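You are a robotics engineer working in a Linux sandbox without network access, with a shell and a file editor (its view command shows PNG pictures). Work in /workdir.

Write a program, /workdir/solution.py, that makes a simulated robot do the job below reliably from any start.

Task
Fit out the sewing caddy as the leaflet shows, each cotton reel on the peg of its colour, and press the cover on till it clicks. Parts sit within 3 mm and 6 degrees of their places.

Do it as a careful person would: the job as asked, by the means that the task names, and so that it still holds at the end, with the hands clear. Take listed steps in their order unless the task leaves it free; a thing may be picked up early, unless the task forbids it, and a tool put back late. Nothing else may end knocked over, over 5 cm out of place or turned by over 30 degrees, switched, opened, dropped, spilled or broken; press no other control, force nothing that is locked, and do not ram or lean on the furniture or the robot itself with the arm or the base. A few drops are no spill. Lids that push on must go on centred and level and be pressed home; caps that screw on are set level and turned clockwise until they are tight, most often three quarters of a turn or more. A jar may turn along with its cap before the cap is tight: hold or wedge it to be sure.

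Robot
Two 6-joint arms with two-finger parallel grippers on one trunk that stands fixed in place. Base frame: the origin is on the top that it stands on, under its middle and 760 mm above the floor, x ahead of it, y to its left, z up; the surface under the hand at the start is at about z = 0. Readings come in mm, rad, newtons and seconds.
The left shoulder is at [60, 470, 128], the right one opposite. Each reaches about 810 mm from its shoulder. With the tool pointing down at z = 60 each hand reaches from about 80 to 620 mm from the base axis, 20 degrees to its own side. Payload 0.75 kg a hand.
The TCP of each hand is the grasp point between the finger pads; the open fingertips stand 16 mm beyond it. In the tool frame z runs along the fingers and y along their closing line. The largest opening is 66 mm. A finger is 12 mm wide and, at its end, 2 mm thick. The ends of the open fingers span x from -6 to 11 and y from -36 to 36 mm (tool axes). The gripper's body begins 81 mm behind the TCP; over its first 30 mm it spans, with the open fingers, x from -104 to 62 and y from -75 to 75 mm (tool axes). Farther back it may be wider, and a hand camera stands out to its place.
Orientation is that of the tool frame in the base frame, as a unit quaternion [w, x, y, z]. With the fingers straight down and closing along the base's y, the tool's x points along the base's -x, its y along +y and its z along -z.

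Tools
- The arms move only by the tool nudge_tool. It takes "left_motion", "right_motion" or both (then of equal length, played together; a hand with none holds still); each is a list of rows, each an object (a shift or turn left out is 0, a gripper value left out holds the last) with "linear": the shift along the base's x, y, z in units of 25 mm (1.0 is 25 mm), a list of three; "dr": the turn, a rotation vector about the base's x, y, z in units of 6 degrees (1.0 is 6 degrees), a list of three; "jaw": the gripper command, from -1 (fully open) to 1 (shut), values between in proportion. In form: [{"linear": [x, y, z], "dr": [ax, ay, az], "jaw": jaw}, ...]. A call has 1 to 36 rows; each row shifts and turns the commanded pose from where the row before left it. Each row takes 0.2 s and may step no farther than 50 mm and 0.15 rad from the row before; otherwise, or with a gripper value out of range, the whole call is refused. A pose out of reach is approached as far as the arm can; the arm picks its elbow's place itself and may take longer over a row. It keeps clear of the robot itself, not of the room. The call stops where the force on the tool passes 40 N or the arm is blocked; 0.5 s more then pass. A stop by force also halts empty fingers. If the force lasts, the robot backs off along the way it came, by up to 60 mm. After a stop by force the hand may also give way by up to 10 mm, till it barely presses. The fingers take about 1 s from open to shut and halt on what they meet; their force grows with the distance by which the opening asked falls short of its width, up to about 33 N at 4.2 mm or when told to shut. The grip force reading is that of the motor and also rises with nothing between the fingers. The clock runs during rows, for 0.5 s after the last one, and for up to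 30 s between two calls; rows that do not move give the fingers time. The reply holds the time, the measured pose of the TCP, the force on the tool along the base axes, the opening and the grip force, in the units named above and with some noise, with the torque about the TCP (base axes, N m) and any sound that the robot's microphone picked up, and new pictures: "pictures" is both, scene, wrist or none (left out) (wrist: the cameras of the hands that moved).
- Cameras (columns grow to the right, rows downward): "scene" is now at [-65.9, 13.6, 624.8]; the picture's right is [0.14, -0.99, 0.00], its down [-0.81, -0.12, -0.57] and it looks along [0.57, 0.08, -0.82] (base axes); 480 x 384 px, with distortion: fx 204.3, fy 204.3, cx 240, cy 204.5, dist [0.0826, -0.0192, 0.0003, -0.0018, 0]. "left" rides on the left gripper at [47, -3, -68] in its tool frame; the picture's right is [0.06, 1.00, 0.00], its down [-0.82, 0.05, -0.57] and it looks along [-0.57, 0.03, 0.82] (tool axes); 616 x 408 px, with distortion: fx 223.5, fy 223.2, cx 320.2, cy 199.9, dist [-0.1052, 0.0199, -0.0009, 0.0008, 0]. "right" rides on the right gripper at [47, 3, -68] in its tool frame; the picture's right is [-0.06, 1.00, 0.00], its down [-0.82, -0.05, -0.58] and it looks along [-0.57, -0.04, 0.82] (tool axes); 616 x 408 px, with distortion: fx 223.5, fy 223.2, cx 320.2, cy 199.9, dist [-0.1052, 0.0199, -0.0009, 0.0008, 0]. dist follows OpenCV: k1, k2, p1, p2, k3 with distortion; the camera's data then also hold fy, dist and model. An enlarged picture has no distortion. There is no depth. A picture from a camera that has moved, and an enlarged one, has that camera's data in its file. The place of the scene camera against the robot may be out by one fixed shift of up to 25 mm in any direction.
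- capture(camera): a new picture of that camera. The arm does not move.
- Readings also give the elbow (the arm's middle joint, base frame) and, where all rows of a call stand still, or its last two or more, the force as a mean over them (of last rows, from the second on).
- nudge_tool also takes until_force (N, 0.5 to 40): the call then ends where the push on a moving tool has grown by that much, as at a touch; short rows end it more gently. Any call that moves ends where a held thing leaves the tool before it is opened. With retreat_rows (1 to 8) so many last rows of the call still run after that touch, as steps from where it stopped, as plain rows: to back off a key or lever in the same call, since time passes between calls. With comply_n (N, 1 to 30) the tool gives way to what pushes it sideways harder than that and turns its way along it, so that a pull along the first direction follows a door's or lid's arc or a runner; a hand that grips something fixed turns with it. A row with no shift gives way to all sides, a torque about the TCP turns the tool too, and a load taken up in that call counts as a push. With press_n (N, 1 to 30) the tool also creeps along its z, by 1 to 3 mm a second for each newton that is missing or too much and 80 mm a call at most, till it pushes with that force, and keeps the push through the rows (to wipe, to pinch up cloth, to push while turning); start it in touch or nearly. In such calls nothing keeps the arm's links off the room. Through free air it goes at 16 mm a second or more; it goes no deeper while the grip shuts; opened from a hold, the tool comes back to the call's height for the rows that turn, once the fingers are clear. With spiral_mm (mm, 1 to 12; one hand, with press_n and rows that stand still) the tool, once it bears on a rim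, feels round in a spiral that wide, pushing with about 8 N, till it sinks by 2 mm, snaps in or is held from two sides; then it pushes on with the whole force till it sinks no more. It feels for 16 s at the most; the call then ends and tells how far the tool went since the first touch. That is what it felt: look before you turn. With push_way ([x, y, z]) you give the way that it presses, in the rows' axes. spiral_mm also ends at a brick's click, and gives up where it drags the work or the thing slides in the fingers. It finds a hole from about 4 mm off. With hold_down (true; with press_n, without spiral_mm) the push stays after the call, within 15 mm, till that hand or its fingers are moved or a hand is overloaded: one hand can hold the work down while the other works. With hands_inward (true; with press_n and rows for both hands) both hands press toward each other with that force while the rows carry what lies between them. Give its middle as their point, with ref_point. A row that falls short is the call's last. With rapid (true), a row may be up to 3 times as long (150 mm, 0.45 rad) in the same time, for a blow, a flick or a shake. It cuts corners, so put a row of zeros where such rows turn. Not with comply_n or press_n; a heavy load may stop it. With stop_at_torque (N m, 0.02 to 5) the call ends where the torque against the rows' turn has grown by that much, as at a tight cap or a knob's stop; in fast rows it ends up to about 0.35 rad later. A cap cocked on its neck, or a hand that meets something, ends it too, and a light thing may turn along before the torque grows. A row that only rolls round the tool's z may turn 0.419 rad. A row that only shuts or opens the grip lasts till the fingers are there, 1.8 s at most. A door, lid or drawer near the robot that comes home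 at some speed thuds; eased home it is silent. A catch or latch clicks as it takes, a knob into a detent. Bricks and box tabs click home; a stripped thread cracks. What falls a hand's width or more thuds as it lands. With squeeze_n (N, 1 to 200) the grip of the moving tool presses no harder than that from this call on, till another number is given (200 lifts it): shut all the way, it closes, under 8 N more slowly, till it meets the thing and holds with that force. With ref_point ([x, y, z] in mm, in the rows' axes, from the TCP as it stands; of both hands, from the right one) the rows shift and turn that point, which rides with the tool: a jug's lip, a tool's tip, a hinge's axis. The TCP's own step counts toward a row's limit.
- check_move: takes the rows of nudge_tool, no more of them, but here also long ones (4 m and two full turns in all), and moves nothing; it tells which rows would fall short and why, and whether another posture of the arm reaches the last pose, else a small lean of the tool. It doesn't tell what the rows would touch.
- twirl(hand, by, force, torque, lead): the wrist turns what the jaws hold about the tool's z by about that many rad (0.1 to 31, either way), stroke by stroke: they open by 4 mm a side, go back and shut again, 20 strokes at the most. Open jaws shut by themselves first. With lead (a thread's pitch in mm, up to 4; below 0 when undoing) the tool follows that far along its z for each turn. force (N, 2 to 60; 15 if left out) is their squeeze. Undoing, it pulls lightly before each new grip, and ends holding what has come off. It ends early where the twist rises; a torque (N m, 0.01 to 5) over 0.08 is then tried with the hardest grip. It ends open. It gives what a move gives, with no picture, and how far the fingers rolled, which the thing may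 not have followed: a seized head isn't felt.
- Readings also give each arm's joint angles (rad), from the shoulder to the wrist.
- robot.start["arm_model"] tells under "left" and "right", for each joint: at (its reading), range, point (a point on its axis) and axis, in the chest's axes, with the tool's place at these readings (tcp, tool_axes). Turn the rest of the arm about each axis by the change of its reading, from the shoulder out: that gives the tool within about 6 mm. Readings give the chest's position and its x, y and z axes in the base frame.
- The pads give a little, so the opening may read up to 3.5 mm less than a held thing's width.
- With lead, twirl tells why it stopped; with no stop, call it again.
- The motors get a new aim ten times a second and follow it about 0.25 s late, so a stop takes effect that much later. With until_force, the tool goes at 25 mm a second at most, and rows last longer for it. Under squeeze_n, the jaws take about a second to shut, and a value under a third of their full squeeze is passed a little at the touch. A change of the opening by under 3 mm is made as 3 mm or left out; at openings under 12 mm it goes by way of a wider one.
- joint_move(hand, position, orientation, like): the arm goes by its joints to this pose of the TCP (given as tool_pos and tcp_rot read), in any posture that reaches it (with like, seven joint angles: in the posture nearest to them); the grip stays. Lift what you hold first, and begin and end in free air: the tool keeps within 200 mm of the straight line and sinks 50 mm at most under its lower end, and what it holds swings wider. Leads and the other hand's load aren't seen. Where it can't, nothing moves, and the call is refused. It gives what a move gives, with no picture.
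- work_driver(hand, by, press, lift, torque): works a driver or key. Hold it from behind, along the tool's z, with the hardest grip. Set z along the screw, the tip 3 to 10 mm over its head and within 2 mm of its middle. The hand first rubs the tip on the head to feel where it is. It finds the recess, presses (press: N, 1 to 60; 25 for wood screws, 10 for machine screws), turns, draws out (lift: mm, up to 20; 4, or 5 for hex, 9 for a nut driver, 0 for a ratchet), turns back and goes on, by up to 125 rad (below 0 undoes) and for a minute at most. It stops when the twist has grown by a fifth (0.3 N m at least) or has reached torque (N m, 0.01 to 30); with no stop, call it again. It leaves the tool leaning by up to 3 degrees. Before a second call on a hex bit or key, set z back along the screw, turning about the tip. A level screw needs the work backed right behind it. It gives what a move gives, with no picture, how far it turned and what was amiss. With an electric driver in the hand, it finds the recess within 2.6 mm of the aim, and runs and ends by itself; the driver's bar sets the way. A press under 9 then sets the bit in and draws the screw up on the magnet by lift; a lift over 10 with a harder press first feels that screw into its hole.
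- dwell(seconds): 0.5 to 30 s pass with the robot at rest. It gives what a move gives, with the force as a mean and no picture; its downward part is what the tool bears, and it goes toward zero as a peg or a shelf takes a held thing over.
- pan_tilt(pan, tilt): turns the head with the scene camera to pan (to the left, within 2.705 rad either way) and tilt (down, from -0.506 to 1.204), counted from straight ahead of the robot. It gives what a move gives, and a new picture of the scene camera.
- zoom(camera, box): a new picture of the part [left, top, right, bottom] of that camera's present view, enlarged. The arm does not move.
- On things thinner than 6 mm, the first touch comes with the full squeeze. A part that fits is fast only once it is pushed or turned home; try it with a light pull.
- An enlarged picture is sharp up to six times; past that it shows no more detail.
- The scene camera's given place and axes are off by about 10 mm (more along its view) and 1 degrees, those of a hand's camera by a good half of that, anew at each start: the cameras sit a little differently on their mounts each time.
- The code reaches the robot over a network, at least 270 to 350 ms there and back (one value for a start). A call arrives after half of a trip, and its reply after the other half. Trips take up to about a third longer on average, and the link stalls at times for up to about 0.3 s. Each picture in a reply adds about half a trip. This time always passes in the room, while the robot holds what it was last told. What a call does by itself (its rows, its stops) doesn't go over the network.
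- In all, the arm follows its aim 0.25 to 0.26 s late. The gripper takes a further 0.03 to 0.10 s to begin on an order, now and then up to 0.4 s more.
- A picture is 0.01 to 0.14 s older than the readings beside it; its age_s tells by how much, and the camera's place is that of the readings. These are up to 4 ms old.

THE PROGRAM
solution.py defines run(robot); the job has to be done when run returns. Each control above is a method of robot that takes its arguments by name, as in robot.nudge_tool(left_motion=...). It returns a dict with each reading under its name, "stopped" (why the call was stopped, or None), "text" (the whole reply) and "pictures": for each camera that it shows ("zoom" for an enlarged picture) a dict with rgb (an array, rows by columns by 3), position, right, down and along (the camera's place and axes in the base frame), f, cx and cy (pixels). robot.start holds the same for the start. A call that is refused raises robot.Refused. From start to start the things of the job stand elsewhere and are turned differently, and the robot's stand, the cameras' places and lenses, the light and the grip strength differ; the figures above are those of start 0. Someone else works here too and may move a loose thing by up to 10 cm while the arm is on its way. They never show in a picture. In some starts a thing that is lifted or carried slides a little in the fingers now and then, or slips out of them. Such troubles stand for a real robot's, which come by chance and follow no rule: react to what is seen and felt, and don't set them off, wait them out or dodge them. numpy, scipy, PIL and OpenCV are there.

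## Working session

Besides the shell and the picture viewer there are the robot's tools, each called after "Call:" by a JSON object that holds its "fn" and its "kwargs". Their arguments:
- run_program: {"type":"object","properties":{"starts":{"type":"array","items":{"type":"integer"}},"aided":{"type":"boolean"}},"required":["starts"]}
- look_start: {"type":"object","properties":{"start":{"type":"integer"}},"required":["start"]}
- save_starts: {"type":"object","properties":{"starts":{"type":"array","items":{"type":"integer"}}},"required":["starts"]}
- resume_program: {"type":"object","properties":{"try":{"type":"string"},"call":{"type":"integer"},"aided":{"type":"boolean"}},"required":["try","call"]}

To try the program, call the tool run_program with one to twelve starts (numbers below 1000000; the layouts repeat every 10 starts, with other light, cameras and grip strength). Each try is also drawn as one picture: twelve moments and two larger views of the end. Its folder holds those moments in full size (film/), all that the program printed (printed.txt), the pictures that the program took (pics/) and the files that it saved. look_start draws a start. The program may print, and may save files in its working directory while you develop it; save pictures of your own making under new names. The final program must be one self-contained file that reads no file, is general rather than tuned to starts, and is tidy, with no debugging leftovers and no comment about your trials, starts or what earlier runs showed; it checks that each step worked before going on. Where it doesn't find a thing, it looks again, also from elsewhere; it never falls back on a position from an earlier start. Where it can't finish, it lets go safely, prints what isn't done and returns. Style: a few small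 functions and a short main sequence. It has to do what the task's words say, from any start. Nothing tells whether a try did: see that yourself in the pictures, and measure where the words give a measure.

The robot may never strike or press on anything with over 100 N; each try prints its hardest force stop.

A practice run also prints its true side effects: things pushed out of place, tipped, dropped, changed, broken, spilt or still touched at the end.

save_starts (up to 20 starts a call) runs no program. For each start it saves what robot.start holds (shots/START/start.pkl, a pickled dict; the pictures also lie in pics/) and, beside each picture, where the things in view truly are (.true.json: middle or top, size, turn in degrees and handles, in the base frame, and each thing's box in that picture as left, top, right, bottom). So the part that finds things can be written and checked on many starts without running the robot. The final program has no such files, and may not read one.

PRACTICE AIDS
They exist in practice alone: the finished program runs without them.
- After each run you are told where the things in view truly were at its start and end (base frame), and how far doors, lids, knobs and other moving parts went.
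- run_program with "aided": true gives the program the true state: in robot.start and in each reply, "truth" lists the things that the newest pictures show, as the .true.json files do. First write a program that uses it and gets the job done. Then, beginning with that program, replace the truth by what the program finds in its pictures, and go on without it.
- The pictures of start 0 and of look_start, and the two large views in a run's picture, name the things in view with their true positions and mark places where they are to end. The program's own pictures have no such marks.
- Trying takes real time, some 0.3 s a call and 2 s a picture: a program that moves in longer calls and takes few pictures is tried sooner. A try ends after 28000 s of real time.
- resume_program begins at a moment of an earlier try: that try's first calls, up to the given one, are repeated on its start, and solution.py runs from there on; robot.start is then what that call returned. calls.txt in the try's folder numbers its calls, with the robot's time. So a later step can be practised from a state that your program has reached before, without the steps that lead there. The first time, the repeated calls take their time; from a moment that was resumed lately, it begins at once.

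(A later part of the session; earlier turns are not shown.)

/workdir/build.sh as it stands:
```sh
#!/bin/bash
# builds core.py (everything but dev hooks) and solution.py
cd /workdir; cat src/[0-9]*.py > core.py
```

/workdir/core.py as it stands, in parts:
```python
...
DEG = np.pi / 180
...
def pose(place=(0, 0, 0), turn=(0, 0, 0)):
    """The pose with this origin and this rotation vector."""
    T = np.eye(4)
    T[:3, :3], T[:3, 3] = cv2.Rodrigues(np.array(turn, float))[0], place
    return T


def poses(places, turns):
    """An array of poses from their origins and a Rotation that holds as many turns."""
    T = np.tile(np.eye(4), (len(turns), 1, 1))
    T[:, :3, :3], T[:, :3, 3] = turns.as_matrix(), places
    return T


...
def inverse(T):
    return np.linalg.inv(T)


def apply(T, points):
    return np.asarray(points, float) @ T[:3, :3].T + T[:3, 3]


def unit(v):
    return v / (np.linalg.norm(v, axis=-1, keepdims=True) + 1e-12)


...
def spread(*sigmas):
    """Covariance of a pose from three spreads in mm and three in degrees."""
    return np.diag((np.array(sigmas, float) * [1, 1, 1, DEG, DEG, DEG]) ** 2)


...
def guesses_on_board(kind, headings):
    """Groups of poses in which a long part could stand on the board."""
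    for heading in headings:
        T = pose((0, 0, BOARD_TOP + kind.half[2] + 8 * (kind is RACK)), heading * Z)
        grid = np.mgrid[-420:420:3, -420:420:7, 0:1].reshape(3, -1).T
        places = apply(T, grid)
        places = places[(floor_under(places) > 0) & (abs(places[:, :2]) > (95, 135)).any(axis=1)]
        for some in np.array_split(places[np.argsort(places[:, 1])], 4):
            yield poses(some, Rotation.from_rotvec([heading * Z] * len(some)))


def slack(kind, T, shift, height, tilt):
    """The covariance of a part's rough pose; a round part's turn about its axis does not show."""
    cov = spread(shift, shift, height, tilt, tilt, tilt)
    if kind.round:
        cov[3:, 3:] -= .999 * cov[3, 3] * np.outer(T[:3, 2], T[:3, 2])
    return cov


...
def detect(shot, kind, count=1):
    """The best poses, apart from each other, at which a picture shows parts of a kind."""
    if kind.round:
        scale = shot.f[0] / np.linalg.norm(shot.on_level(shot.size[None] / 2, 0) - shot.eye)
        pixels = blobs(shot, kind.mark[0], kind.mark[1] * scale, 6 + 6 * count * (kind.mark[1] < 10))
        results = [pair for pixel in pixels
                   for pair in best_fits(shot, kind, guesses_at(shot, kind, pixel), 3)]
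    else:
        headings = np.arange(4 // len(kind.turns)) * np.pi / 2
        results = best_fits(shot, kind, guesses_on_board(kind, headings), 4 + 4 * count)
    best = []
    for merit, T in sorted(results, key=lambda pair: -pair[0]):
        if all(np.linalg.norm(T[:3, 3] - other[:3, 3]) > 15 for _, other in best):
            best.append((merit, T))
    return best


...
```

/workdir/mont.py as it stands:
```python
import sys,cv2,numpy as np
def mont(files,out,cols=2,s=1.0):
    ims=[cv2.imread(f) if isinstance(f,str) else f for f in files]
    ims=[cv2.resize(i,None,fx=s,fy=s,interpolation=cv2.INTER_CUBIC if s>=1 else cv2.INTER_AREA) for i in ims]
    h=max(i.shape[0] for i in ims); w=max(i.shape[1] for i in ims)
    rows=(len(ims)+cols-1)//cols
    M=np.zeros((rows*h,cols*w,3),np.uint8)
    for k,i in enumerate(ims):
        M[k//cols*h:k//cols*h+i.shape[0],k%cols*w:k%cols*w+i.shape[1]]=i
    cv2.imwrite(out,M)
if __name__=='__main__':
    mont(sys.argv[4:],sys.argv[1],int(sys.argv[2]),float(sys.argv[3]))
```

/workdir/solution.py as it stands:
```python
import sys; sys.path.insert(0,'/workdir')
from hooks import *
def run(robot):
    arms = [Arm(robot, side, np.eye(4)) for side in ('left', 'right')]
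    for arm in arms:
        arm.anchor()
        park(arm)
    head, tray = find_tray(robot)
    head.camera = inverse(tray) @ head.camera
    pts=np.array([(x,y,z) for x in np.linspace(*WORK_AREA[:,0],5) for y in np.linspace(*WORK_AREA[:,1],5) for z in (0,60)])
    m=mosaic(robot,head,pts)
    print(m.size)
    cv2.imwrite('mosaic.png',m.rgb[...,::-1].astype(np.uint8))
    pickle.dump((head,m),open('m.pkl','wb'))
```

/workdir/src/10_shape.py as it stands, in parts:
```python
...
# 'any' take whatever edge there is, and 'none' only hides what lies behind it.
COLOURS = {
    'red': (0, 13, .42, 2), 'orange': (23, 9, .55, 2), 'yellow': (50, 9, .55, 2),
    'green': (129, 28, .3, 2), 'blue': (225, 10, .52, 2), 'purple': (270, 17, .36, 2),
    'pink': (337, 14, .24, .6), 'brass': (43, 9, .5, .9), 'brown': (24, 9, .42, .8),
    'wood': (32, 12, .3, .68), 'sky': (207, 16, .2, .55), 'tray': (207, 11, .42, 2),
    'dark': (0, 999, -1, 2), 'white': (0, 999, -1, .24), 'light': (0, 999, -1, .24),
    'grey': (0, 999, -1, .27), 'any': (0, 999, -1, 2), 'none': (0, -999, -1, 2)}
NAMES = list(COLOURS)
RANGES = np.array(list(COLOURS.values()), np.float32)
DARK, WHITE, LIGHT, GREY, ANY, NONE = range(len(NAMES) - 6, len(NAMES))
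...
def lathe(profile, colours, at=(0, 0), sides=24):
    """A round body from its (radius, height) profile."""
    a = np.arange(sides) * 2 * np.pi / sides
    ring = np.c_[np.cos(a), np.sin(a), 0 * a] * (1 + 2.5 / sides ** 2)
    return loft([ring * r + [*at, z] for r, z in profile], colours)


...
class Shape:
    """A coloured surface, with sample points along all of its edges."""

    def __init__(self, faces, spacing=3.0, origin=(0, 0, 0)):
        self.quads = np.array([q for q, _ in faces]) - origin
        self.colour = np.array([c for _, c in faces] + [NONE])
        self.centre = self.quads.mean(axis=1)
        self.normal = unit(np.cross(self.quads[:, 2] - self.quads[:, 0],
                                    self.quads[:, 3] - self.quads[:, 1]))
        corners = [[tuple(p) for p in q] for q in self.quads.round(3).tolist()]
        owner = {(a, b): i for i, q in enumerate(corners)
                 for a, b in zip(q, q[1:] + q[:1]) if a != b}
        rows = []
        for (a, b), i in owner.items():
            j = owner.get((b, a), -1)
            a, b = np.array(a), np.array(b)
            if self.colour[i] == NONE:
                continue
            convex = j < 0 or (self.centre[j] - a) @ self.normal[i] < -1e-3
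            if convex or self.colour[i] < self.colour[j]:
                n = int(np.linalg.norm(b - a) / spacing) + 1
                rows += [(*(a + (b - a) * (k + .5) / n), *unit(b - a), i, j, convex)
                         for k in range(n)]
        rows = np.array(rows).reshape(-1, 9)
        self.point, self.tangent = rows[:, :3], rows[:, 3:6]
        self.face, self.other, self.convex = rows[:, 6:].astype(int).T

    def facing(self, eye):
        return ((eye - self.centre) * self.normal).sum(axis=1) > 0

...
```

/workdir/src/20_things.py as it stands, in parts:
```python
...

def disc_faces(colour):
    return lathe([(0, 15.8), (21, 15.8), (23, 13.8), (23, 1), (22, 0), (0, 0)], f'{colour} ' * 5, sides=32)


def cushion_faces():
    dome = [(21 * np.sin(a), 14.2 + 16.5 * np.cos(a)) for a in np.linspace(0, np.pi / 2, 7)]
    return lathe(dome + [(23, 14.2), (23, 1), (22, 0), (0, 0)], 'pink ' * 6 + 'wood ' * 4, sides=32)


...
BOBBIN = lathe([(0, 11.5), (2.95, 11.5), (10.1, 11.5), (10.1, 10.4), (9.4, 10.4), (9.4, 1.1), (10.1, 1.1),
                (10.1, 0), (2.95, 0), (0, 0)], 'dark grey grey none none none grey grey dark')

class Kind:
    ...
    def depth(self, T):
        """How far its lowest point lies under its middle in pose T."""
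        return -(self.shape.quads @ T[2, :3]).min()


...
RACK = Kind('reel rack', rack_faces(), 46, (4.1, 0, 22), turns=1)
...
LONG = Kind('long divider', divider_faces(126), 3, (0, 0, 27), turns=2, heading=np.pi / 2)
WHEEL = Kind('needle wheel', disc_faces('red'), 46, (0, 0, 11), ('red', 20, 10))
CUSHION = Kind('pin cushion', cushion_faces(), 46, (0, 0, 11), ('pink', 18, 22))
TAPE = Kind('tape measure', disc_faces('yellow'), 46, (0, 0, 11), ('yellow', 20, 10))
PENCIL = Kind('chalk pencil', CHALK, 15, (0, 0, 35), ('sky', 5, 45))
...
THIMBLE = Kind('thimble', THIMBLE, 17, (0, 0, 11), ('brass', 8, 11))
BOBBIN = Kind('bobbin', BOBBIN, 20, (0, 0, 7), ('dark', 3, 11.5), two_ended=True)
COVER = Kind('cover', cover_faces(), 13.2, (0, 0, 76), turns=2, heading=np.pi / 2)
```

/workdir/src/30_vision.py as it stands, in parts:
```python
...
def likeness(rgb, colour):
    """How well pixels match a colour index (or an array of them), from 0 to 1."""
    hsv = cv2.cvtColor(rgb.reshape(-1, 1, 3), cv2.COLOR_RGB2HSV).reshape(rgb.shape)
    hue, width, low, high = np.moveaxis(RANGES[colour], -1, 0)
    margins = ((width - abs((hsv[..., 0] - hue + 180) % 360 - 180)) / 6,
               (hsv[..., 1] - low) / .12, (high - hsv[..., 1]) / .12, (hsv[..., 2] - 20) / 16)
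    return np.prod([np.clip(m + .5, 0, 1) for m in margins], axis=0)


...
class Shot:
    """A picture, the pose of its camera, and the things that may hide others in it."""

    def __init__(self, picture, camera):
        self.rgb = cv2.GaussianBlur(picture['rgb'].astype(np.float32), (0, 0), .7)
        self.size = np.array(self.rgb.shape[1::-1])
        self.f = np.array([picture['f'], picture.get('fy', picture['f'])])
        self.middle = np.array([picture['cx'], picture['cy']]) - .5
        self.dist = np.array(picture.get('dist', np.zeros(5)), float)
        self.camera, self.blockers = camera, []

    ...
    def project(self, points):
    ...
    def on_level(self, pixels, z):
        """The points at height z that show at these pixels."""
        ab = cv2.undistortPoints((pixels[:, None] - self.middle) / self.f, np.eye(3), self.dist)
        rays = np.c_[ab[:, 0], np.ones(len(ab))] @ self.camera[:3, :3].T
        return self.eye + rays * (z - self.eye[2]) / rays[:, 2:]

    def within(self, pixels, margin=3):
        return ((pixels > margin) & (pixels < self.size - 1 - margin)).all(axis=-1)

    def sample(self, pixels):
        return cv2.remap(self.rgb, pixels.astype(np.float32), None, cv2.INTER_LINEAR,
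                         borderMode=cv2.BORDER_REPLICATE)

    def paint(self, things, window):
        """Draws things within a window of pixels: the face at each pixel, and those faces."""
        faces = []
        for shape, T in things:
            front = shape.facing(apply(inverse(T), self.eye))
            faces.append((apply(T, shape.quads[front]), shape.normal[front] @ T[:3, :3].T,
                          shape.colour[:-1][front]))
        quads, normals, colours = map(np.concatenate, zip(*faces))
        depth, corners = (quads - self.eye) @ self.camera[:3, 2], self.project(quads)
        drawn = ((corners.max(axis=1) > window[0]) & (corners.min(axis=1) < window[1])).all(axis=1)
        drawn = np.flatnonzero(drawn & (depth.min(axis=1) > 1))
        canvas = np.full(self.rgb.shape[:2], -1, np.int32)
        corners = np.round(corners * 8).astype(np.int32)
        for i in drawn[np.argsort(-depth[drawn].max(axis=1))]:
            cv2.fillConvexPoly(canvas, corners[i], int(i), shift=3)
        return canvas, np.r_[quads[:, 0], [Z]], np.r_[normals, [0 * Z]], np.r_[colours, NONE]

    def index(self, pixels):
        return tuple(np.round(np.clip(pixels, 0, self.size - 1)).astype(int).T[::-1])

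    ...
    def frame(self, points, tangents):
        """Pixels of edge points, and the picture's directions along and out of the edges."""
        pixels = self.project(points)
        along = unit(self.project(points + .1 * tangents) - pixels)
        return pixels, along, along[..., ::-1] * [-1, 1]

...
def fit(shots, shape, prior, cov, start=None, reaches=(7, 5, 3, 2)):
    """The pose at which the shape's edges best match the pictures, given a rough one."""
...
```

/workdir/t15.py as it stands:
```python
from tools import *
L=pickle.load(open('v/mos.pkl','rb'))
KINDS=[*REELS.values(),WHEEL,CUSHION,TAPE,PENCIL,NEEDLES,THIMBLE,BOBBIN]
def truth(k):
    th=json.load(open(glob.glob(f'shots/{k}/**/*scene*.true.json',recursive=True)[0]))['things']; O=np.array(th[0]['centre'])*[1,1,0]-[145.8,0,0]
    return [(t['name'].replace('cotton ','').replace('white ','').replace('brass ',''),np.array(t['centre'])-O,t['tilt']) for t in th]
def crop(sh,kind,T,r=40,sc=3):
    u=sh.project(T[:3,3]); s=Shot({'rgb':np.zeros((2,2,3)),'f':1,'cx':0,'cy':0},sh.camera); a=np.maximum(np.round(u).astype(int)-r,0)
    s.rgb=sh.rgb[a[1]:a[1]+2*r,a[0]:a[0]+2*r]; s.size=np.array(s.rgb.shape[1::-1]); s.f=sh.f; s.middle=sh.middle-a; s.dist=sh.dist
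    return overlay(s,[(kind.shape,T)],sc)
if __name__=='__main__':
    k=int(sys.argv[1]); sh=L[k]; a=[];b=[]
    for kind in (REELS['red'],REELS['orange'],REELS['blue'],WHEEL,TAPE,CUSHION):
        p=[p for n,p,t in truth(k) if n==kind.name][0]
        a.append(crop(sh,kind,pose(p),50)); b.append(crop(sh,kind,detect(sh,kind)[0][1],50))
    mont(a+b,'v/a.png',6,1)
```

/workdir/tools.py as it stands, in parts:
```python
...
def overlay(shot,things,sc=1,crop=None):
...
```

View /workdir/v/a.png

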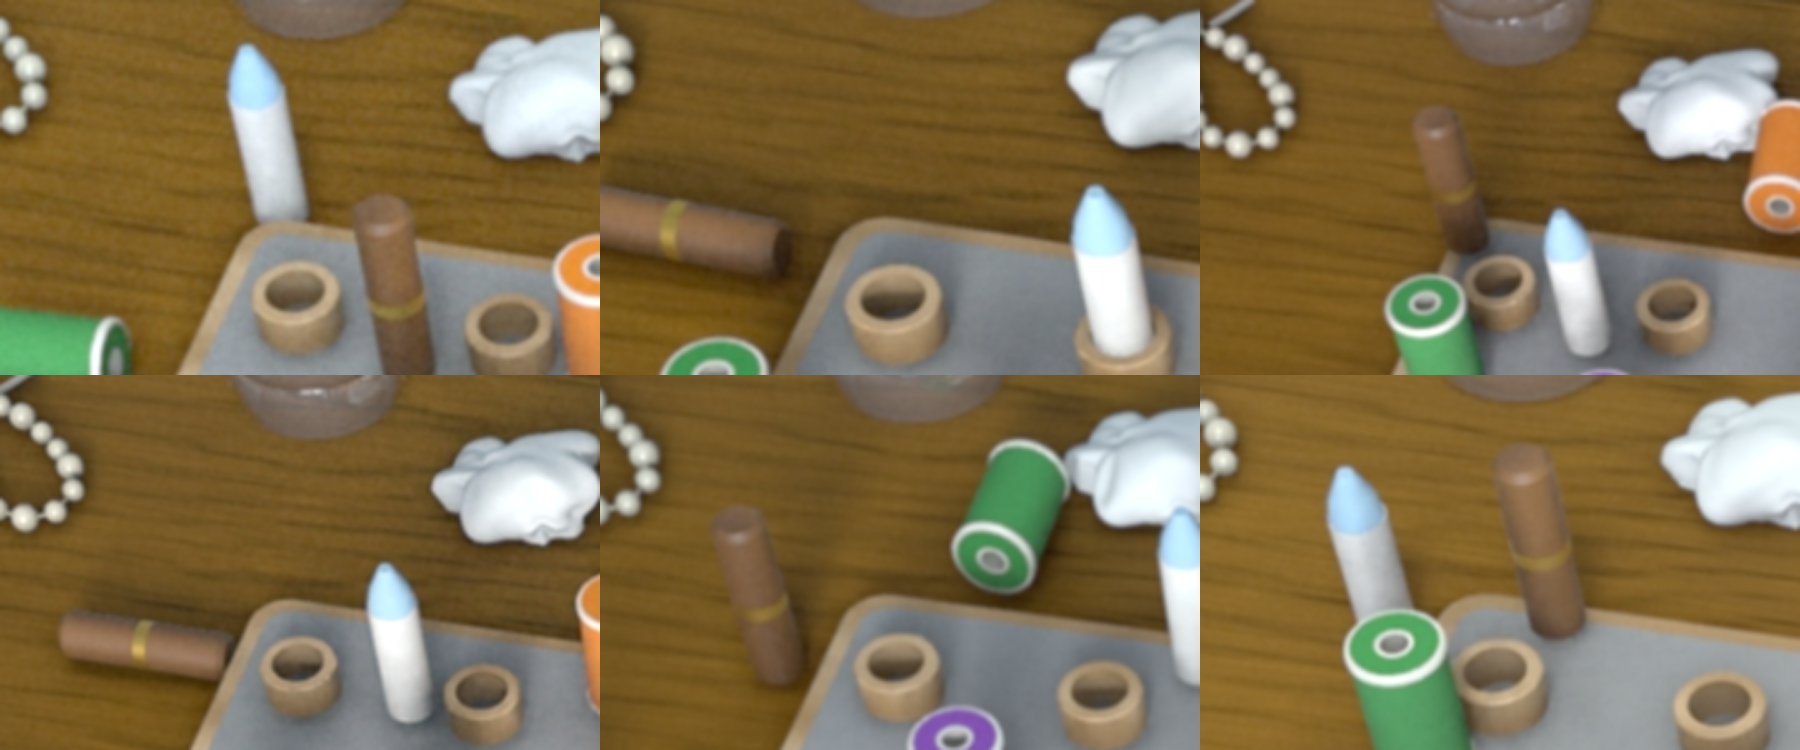

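```bash
cd /workdir && python - <<'EOF'
s=open('src/10_shape.py').read()
a=s.index("COLOURS = {"); b=s.index("NAMES = list")
s=s[:a]+"""COLOURS = {
    'red': (1, 9, .56, 2), 'orange': (24, 7, .64, 2), 'yellow': (51, 6, .62, 2),
    'green': (131, 18, .38, 2), 'blue': (223, 8, .52, 2), 'purple': (269, 14, .4, 2),
    'pink': (337, 11, .26, .58), 'rose': (0, 10, .16, .66), 'brass': (45, 6, .48, .86),
    'brown': (23, 8, .36, .7), 'wood': (33, 8, .28, .58), 'sky': (207, 12, .2, .55),
    'tray': (207, 11, .45, 2), 'dark': (0, 999, -1, 2), 'white': (0, 999, -1, .24),
    'light': (0, 999, -1, .24), 'grey': (0, 999, -1, .27), 'any': (0, 999, -1, 2),
    'none': (0, -999, -1, 2)}
"""+s[b:]
s=s.replace('''    def facing(self, eye):''','''        area = np.linalg.norm(cross, axis=1) * (self.colour[:-1] < ANY)
        random = np.random.default_rng(0)
        self.spot_face = random.choice(len(area), 600, p=area / area.sum())
        u, v = random.random((2, 600, 1))
        a, b, c, d = self.quads[self.spot_face].transpose(1, 0, 2)
        self.spot = (a + u * (b - a)) * (1 - v) + (d + u * (c - d)) * v

    def facing(self, eye):''').replace('''.astype(int).T

        area''','''.astype(int).T
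        area''').replace('''        self.normal = unit(np.cross(self.quads[:, 2] - self.quads[:, 0],
                                    self.quads[:, 3] - self.quads[:, 1]))
''','''        cross = np.cross(self.quads[:, 2] - self.quads[:, 0], self.quads[:, 3] - self.quads[:, 1])
        self.normal = unit(cross)
''').replace("with sample points along all of its edges","with sample points along its edges and spots on its faces")
open('src/10_shape.py','w').write(s)

s=open('src/20_things.py').read()
a=s.index("def disc_faces"); b=s.index("def cushion_faces")
s=s[:a]+'''def disc_faces(colour, top, colours):
    return lathe(top + [(21, 15.8), (23, 13.8), (23, 1), (22, 0), (0, 0)], colours + f' {colour}' * 5, sides=32)


'''+s[b:]
s=s.replace("disc_faces('red')","disc_faces('red', [(0, 16), (4.2, 16), (19.3, 16)], 'red rose')").replace("('red', 20, 10)","('rose', 18, 16)")
s=s.replace("disc_faces('yellow')","disc_faces('yellow', [(0, 18), (5.8, 18), (7, 16.8), (7, 15.8)], 'white white white')")
s=s.replace("'dark grey grey none none none grey grey dark'","'dark grey grey none white none grey grey dark'")
open('src/20_things.py','w').write(s)

s=open('src/30_vision.py').read()
s=s.replace('''    def __init__(self, picture, camera):
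        self.rgb = cv2.GaussianBlur(picture['rgb'].astype(np.float32), (0, 0), .7)''','''    def __init__(self, picture, camera, gains=1):
        self.rgb = cv2.GaussianBlur(np.float32(picture['rgb'] * gains), (0, 0), .7)''').replace("self.camera, self.blockers = camera, []","self.camera, self.gains, self.blockers = camera, gains, []")
s=s.replace("+ 180) % 360 - 180)) / 6","+ 180) % 360 - 180)) / 5")
s=s.replace('''    def paint(self, things''','''    def patch(self, point, half, scale):
        """A small picture that looks right at a point, at scale px to the mm and half mm each way."""
        along, n = unit(point - self.eye), int(half * scale)
        right = unit(np.cross(self.camera[:3, 1], along))
        camera = self.camera.copy()
        camera[:3, :3] = np.c_[right, np.cross(along, right), along]
        steps = (np.arange(-2 * n, 2 * n) + .5) / (2 * scale)
        pixels = self.project(point + steps[:, None, None] * camera[:3, 1] + steps[:, None] * right)
        rgb = cv2.resize(self.sample(pixels), (2 * n, 2 * n), interpolation=cv2.INTER_AREA)
        return Shot({'rgb': rgb, 'f': scale * np.linalg.norm(point - self.eye), 'cx': n, 'cy': n}, camera)

    def paint(self, things''')
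open('src/30_vision.py','w').write(s)
EOF
cat > src/35_find.py <<'EOF'
# ---------------------------------------------------------------- finding things

BOARD = np.array([[-100, -365], [245, 327]])
BOARD_TOP = 9.2
WORK_AREA = np.array([[-310, -420], [330, 520]])
TILTS = [pose(turn=2 * np.pi * k / count * Z) @ pose(turn=tilt * DEG * Y)
         for tilt, count in ((0, 1), (20, 8), (42, 12), (65, 16), (90, 24)) for k in range(count)]


def floor_under(point):
    return BOARD_TOP * ((point[..., :2] > BOARD[0]) & (point[..., :2] < BOARD[1])).all(axis=-1)


def white_balance(shot):
    """The gains that make the board's mat grey in a picture of the caddy."""
    points = np.mgrid[-90:235:8, -150:320:8, 9:10].reshape(3, -1).T
    pixels = shot.project(points)
    rgb = shot.sample(pixels[shot.within(pixels)][None])[0]
    rgb = rgb[rgb.min(axis=1) > .6 * rgb.max(axis=1)]
    return shot.gains * [.98, 1, 1.02] / np.median(rgb / rgb.mean(axis=1, keepdims=True), axis=0)


def grain(rgb):
    """Edges as complex numbers: the size tells how clear each is, the angle is twice its own."""
    gx, gy = (cv2.Sobel(np.log(rgb + 8), -1, *order) for order in ((1, 0), (0, 1)))
    edge = ((gx + 1j * gy) ** 2).sum(axis=2)
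    return edge / (abs(edge) + .5)


def blobs(shot, kind, most):
    """Points at the middles of the clearest patches that have a part's colour and size."""
    colour, radius, _ = kind.mark
    radius *= shot.f[0] / np.linalg.norm(shot.on_level(shot.size[None] / 2, 0) - shot.eye) / 3
    like = likeness(shot.rgb, colour) * (abs(grain(shot.rgb)) if colour == GREY else 1)
    like = cv2.resize(like, None, fx=1 / 3, fy=1 / 3, interpolation=cv2.INTER_AREA)
    response = np.subtract(*(cv2.GaussianBlur(like, (0, 0), k * radius) for k in (.6, 1.5)))
    peaks = (response == cv2.dilate(response, np.ones((int(radius) + 3,) * 2))) & (response > .04)
    pixels = np.argwhere(peaks)[np.argsort(-response[peaks])][:, ::-1] * 3. + 1
    points = shot.on_level(pixels, 20) if len(pixels) else np.zeros((0, 3))
    return points[((points[:, :2] > WORK_AREA[0]) & (points[:, :2] < WORK_AREA[1])).all(axis=1)][:most]


class Window:
    """The edges and colours round a point of a picture, over which a part's likeness is slid."""

    def __init__(self, shot, kind, point, reach):
        self.kind, self.scale = kind, 1.2
        self.shot = shot.patch(point, np.linalg.norm(kind.half) * 1.7 + reach, self.scale)
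        edges = grain(self.shot.rgb)
        self.colours = np.unique(kind.shape.colour[kind.shape.spot_face])
        self.maps = np.float32([edges.real, edges.imag, *(likeness(self.shot.rgb, c) for c in self.colours)])

    def slide(self, T, reach):
        """The merit of the best shift of pose T across the view, and the shifted pose."""
        shape, n = self.kind.shape, int(reach * self.scale)
        windows = np.lib.stride_tricks.sliding_window_view(self.maps, (2 * n + 1,) * 2, (1, 2))

        def total(channels, pixels, weights):
            column, row = np.clip(np.round(pixels).astype(int) - n, 0, windows.shape[1] - 1).T
            return np.maximum(np.tensordot(np.float32(weights), windows[channels, row, column], 1), 0)

        eye = apply(inverse(T), self.shot.eye)
        points, tangents, _ = shape.edges(eye)
        pixels, _, out = self.shot.frame(apply(T, points), tangents @ T[:3, :3].T)
        angle = (out @ [1, 1j]) ** 2 / len(out)
        merit = total(np.repeat([0, 1], len(out)), np.r_[pixels, pixels], np.r_[angle.real, angle.imag])
        weight = (unit(eye - shape.spot) * shape.normal[shape.spot_face]).sum(axis=1)
        seen = weight > .2
        colour = np.searchsorted(self.colours, shape.colour[shape.spot_face[seen]])
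        weight = weight[seen] / np.sqrt(np.bincount(colour, weight[seen]))[colour]
        merit *= total(2 + colour, self.shot.project(apply(T, shape.spot[seen])), weight / weight.sum())
        row, column = np.unravel_index(merit.argmax(), merit.shape)
        return merit.max(), pose(self.shot.camera[:3, :2] @ [column - n, row - n] / self.scale) @ T


def resting(kind, T, eye):
    """Pose T, slid along the line of sight until the part rests on what is under it."""
    T, ray = T.copy(), T[:3, 3] - eye
    for _ in range(2):
        T[:3, 3] += ray * (floor_under(T[:3, 3]) + kind.depth(T) - T[2, 3]) / ray[2]
    return T


def slack(kind, T, shift, height, tilt):
    """The covariance of a part's rough pose; a round part's turn about its axis does not show."""
    cov = spread(shift, shift, height, tilt, tilt, tilt)
    if kind.round:
        cov[3:, 3:] -= .999 * cov[3, 3] * np.outer(T[:3, 2], T[:3, 2])
    return cov


def identify(shot, kind, point, reach=12):
    """The merit and the pose with which a round part best explains the picture near a point."""
    window, results = Window(shot, kind, point, reach), []
    for tilt in TILTS:
        T = resting(kind, pose(point - tilt[:3, :3] @ kind.mark[2]) @ tilt, shot.eye)
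        results.append(window.slide(T, reach))
    for merit, T in sorted(results, key=lambda pair: -pair[0])[:3]:
        if merit > .1:
            T = resting(kind, T, shot.eye)
            T = fit([shot.patch(T[:3, 3], 45, 2)], kind.shape, T, slack(kind, T, 4, 2, 8), reaches=(4, 3, 2, 2)).pose
            results.append(window.slide(T, 1))
    return max(((merit * (1 + .1 * (T[2, 2] > .99)), T) for merit, T in results), key=lambda pair: pair[0])


def guesses_on_board(kind, headings):
    """Groups of poses in which a long part could stand on the board."""
    for heading in headings:
        T = pose((0, 0, BOARD_TOP + kind.half[2] + 8 * (kind is RACK)), heading * Z)
        grid = np.mgrid[-420:420:3, -420:420:7, 0:1].reshape(3, -1).T
        places = apply(T, grid)
        places = places[(floor_under(places) > 0) & (abs(places[:, :2]) > (95, 135)).any(axis=1)]
        for some in np.array_split(places[np.argsort(places[:, 1])], 4):
            yield poses(some, Rotation.from_rotvec([heading * Z] * len(some)))


def detect(shot, kind, count=1):
    """The best poses, apart from each other, at which a picture shows parts of a kind."""
    results = [identify(shot, kind, point) for point in blobs(shot, kind, 60 if kind is BOBBIN else 6)]
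    best = []
    for merit, T in sorted(results, key=lambda pair: -pair[0]):
        if all(np.linalg.norm(T[:3, 3] - other[:3, 3]) > 15 for _, other in best):
            best.append((merit, T))
    return best


EOF
sed -i "s/('dark', 3, 11.5)/('grey', 9, 6)/" src/20_things.py; ./build.sh
cat > t13.py <<'EOF'
from t15 import *
ims=[]
for k in map(int,sys.argv[1:]):
    sh=L[k]; sh.rgb*=np.float32(white_balance(sh)); t0=time.time(); tr=truth(k); s=''
    for kind in KINDS:
        n=3 if kind is BOBBIN else 1; b=detect(sh,kind,n); s+=' | '+kind.name[:8]
        for m,T in b[:n]:
            tilt=np.degrees(np.arccos(T[2,2])); c=[(np.linalg.norm(p-T[:3,3]),t) for nm,p,t in tr if nm==kind.name]
            s+=' %.2f'%m+(' e%.0f t%.0f/%d'%(min(c)[0],tilt,min(c)[1]) if c and (kind is not BOBBIN or min(c)[0]<15) else ' (%.0f,%.0f) t%.0f'%(*T[:2,3],tilt))
            ims.append(overlay(sh.patch(T[:3,3],33,1.9),[(kind.shape,T)]))
        if len(b)>n and b[n][0]>.15: s+=' [%.2f]'%b[n][0]
    print(k,'%.0fs'%(time.time()-t0),s)
mont(ims,'v/d%s.png'%sys.argv[1],15,1)
EOF
export OMP_NUM_THREADS=1 OPENBLAS_NUM_THREADS=1; python t13.py 0 1 2 3 4 & python t13.py 5 6 7 8 9; wait; python mont.py v/a.png 1 1 v/d0.png v/d5.png
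```

```text
Traceback (most recent call last):
Traceback (most recent call last):
  File "/workdir/t13.py", line 4, in <module>
    sh=L[k]; sh.rgb*=np.float32(white_balance(sh)); t0=time.time(); tr=truth(k); s=''
                                ~~~~~~~~~~~~~^^^^
  File "/workdir/core.py", line 486, in white_balance
    return shot.gains * [.98, 1, 1.02] / np.median(rgb / rgb.mean(axis=1, keepdims=True), axis=0)
           ^^^^^^^^^^
  File "/workdir/t13.py", line 4, in <module>
    sh=L[k]; sh.rgb*=np.float32(white_balance(sh)); t0=time.time(); tr=truth(k); s=''
                                ~~~~~~~~~~~~~^^^^
  File "/workdir/core.py", line 486, in white_balance
    return shot.gains * [.98, 1, 1.02] / np.median(rgb / rgb.mean(axis=1, keepdims=True), axis=0)
           ^^^^^^^^^^
AttributeError: 'Shot' object has no attribute 'gains'. Did you mean: 'paint'?
AttributeError: 'Shot' object has no attribute 'gains'. Did you mean: 'paint'?
[ WARN:0@0.007] global loadsave.cpp:275 findDecoder imread_('v/d0.png'): can't open/read file: check file path/integrity
[ WARN:0@0.007] global loadsave.cpp:275 findDecoder imread_('v/d5.png'): can't open/read file: check file path/integrity
Traceback (most recent call last):
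  File "/workdir/mont.py", line 12, in <module>
    mont(sys.argv[4:],sys.argv[1],int(sys.argv[2]),float(sys.argv[3]))
    ~~~~^^^^^^^^^^^^^^^^^^^^^^^^^^^^^^^^^^^^^^^^^^^^^^^^^^^^^^^^^^^^^^
  File "/workdir/mont.py", line 4, in mont
    ims=[cv2.resize(i,None,fx=s,fy=s,interpolation=cv2.INTER_CUBIC if s>=1 else cv2.INTER_AREA) for i in ims]
         ~~~~~~~~~~^^^^^^^^^^^^^^^^^^^^^^^^^^^^^^^^^^^^^^^^^^^^^^^^^^^^^^^^^^^^^^^^^^^^^^^^^^^^
cv2.error: OpenCV(4.12.0) /io/opencv/modules/imgproc/src/resize.cpp:4208: error: (-215:Assertion failed) !ssize.empty() in function 'resize'
```

View /workdir/v/a.png

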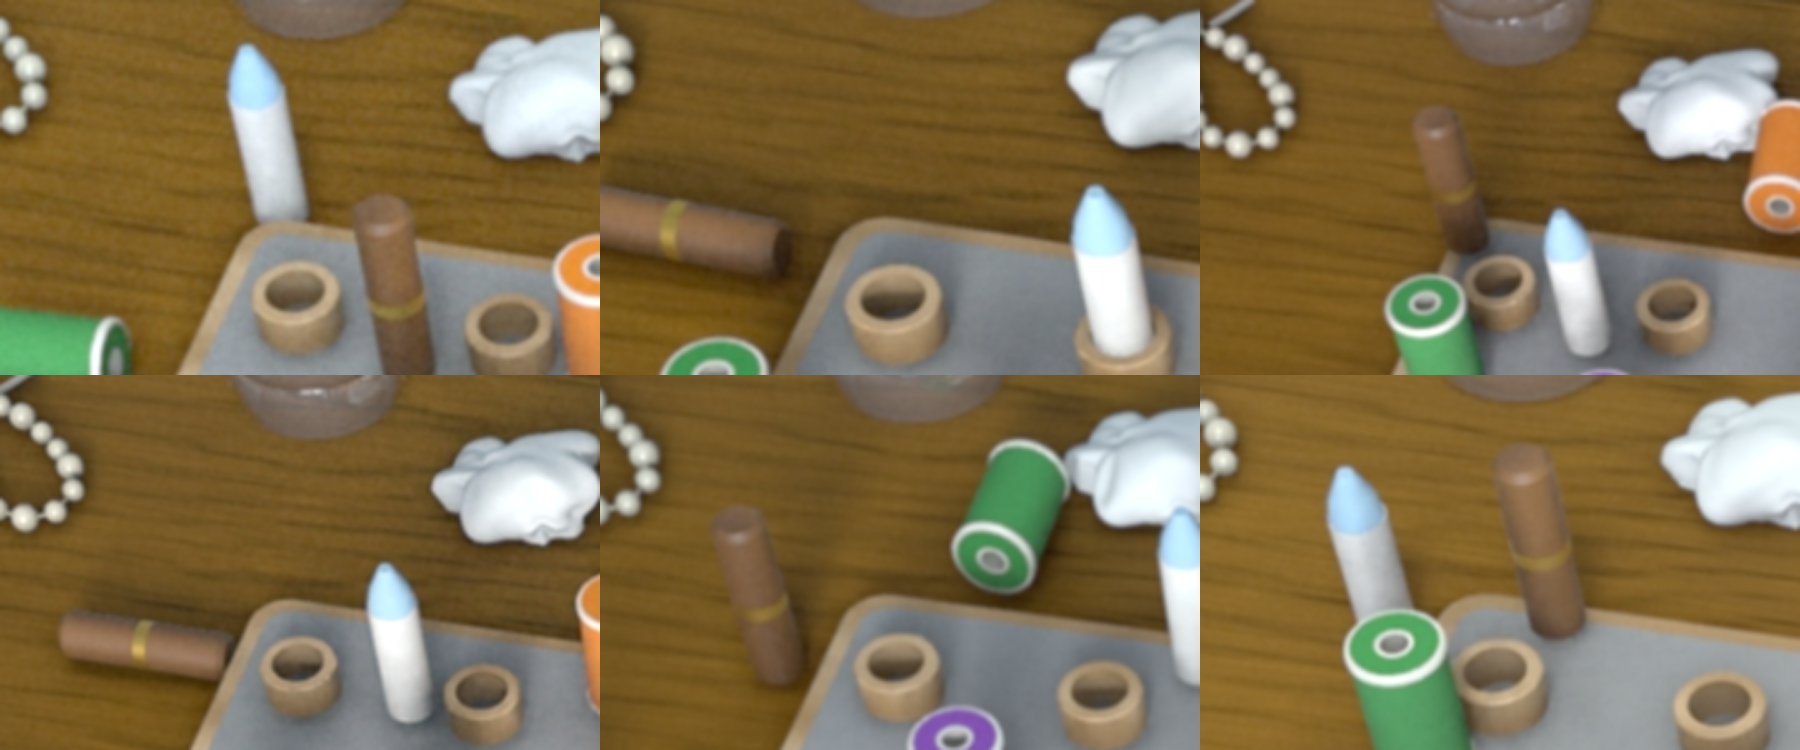

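```bash
cd /workdir && sed -i 's/sh=L\[k\]; sh.rgb\*=/sh=L[k]; sh.gains=np.ones(3); sh.rgb*=/' t13.py; sed -i 's/camera, gains=1)/camera, gains=np.ones(3))/' src/30_vision.py; ./build.sh; export OMP_NUM_THREADS=1 OPENBLAS_NUM_THREADS=1; python t13.py 0 1 2 3 4 & python t13.py 5 6 7 8 9; wait; python mont.py v/a.png 1 1 v/d0.png v/d5.png
```

```text
0 10s  | red reel 0.78 e3 t1/0 [0.43] | orange r 0.71 e3 t1/0 [0.16] | yellow r 0.79 e2 t2/0 [0.49] | green re 0.64 e2 t91/90 [0.16] | blue ree 0.85 e3 t1/0 [0.17] | purple r 0.82 e4 t1/0 | needle w 0.85 e6 t1/0 [0.42] | pin cush 0.49 e257 t20/0 [0.39] | tape mea 0.95 e1 t1/0 [0.62] | chalk pe 0.88 (254,324) t3 [0.28] | needle c 0.76 (170,256) t44 [0.54] | thimble 0.92 e3 t1/0 [0.48] | bobbin 0.94 e4 t2/0 0.69 (5,-17) t38 0.67 e1 t4/0 [0.67]
1 10s  | red reel 0.80 e3 t1/0 [0.48] | orange r 0.73 e3 t2/0 [0.16] | yellow r 0.71 e5 t0/0 [0.51] | green re 0.81 e3 t1/0 | blue ree 0.73 e3 t1/0 | purple r 0.80 e3 t1/0 [0.17] | needle w 0.96 e0 t1/0 [0.29] | pin cush 0.50 e265 t20/0 [0.44] | tape mea 0.97 e1 t1/0 [0.65] | chalk pe 0.82 (206,241) t8 [0.27] | needle c 0.51 (225,368) t91 [0.46] | thimble 0.89 e1 t0/0 [0.56] | bobbin 0.78 e1 t0/0 0.77 (2,-18) t0 0.75 (-4,176) t3 [0.71]
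2 10s  | red reel 0.80 e2 t2/0 [0.49] | orange r 0.68 e2 t2/0 [0.18] | yellow r 0.74 e2 t1/0 [0.51] | green re 0.64 e1 t90/90 [0.17] | blue ree 0.82 e3 t1/0 [0.15] | purple r 0.82 e2 t1/0 | needle w 0.96 e1 t1/0 [0.35] | pin cush 0.53 e266 t20/0 [0.38] | tape mea 0.95 e1 t1/0 [0.63] | chalk pe 0.81 (206,336) t0 [0.35] | needle c 0.47 (248,344) t41 [0.43] | thimble 0.92 e4 t4/0 [0.40] | bobbin 0.94 e1 t3/0 0.80 (-110,260) t49 0.72 e1 t5/0 [0.70]
3 10s  | red reel 0.72 e2 t1/0 [0.49] | orange r 0.53 e2 t90/90 [0.21] | yellow r 0.66 e5 t0/0 [0.51] | green re 0.74 e3 t1/0 [0.15] | blue ree 0.85 e1 t1/0 [0.19] | purple r 0.74 e2 t1/0 [0.17] | needle w 0.96 e5 t2/0 [0.38] | pin cush 0.48 e265 t20/0 [0.39] | tape mea 0.94 e2 t0/0 [0.64] | chalk pe 0.86 (190,266) t3 [0.33] | needle c 0.48 (210,311) t42 [0.46] | thimble 0.86 e0 t0/0 [0.59] | bobbin 0.83 e4 t20/33 0.76 (-1,177) t4 0.75 (2,-18) t0 [0.70]
4 10s  | red reel 0.71 e2 t1/0 [0.45] | orange r 0.61 e6 t0/0 [0.15] | yellow r 0.63 e5 t0/0 [0.48] | green re 0.57 e1 t90/90 [0.16] | blue ree 0.81 e2 t1/0 [0.16] | purple r 0.74 e2 t1/0 [0.18] | needle w 0.92 e1 t2/0 [0.37] | pin cush 0.49 e266 t20/0 [0.37] | tape mea 0.91 e1 t1/0 [0.63] | chalk pe 0.73 (178,229) t3 [0.30] | needle c 0.47 (-8,17) t42 [0.40] | thimble 0.83 e0 t1/0 [0.53] | bobbin 0.92 e0 t4/0 0.72 (5,-17) t38 0.67 (-1,176) t8 [0.60]
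5 10s  | red reel 0.73 e2 t1/0 [0.45] | orange r 0.66 e1 t1/0 [0.15] | yellow r 0.47 e424 t65/0 [0.32] | green re 0.78 e2 t1/0 [0.17] | blue ree 0.77 e2 t1/0 | purple r 0.77 e6 t0/0 | needle w 0.86 e6 t1/0 [0.38] | pin cush 0.49 e248 t42/0 [0.45] | tape mea 0.95 e1 t1/0 [0.62] | chalk pe 0.82 (199,262) t3 [0.32] | needle c 0.54 (210,355) t92 [0.47] | thimble 0.69 e1 t0/0 [0.37] | bobbin 0.87 e1 t2/0 0.87 e2 t3/0 0.79 (-1,177) t5 [0.74]
6 11s  | red reel 0.81 e3 t1/0 [0.46] | orange r 0.72 e5 t0/0 [0.16] | yellow r 0.78 e5 t0/0 [0.47] | green re 0.58 e2 t90/90 [0.18] | blue ree 0.89 e1 t2/0 [0.17] | purple r 0.84 e4 t1/0 [0.15] | needle w 0.87 e2 t2/0 [0.44] | pin cush 0.50 e266 t2/0 [0.43] | tape mea 0.96 e1 t1/0 [0.62] | chalk pe 0.75 (248,250) t0 [0.29] | needle c 0.54 (237,292) t6 [0.52] | thimble 0.83 e0 t1/0 [0.55] | bobbin 0.77 e2 t0/0 0.76 e3 t0/0 0.74 (2,-18) t0 [0.73]
7 10s  | red reel 0.78 e2 t1/0 [0.44] | orange r 0.68 e2 t1/0 [0.17] | yellow r 0.73 e2 t2/0 [0.46] | green re 0.64 e7 t90/90 [0.18] | blue ree 0.79 e3 t1/1 [0.18] | purple r 0.78 e2 t2/0 [0.17] | needle w 0.96 e4 t1/0 [0.40] | pin cush 0.47 e267 t42/0 [0.44] | tape mea 0.96 e3 t0/0 [0.63] | chalk pe 0.80 (227,217) t3 [0.22] | needle c 0.51 (193,331) t42 [0.50] | thimble 0.82 e0 t1/0 [0.56] | bobbin 0.76 (-4,176) t0 0.73 (3,-18) t0 0.73 (229,-30) t42 [0.71]
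8 10s  | red reel 0.82 e3 t1/0 [0.46] | orange r 0.65 e3 t1/0 [0.19] | yellow r 0.78 e2 t1/0 [0.47] | green re 0.84 e4 t1/0 [0.17] | blue ree 0.86 e3 t1/0 [0.18] | purple r 0.85 e4 t1/0 [0.15] | needle w 0.94 e0 t1/0 [0.45] | pin cush 0.50 e282 t3/0 [0.43] | tape mea 0.94 e1 t1/0 [0.63] | chalk pe 0.74 (208,241) t12 [0.24] | needle c 0.50 (-9,16) t42 [0.41] | thimble 0.78 e1 t0/0 [0.48] | bobbin 0.87 e1 t0/0 0.71 (4,-17) t42 0.61 (205,91) t44 [0.55]
9 10s  | red reel 0.80 e3 t1/0 [0.46] | orange r 0.72 e2 t2/0 | yellow r 0.80 e2 t1/0 [0.49] | green re 0.77 e3 t1/0 [0.22] | blue ree 0.71 e4 t1/0 [0.16] | purple r 0.82 e4 t1/0 [0.17] | needle w 0.86 e1 t23/24 [0.40] | pin cush 0.51 e265 t5/0 [0.38] | tape mea 0.86 e4 t14/15 [0.63] | chalk pe 0.75 (233,345) t14 [0.35] | needle c 0.61 (212,283) t42 [0.54] | thimble 0.90 e0 t1/0 [0.57] | bobbin 0.84 (-110,245) t37 0.71 (5,-17) t38 0.65 e2 t32/32 [0.60]
```

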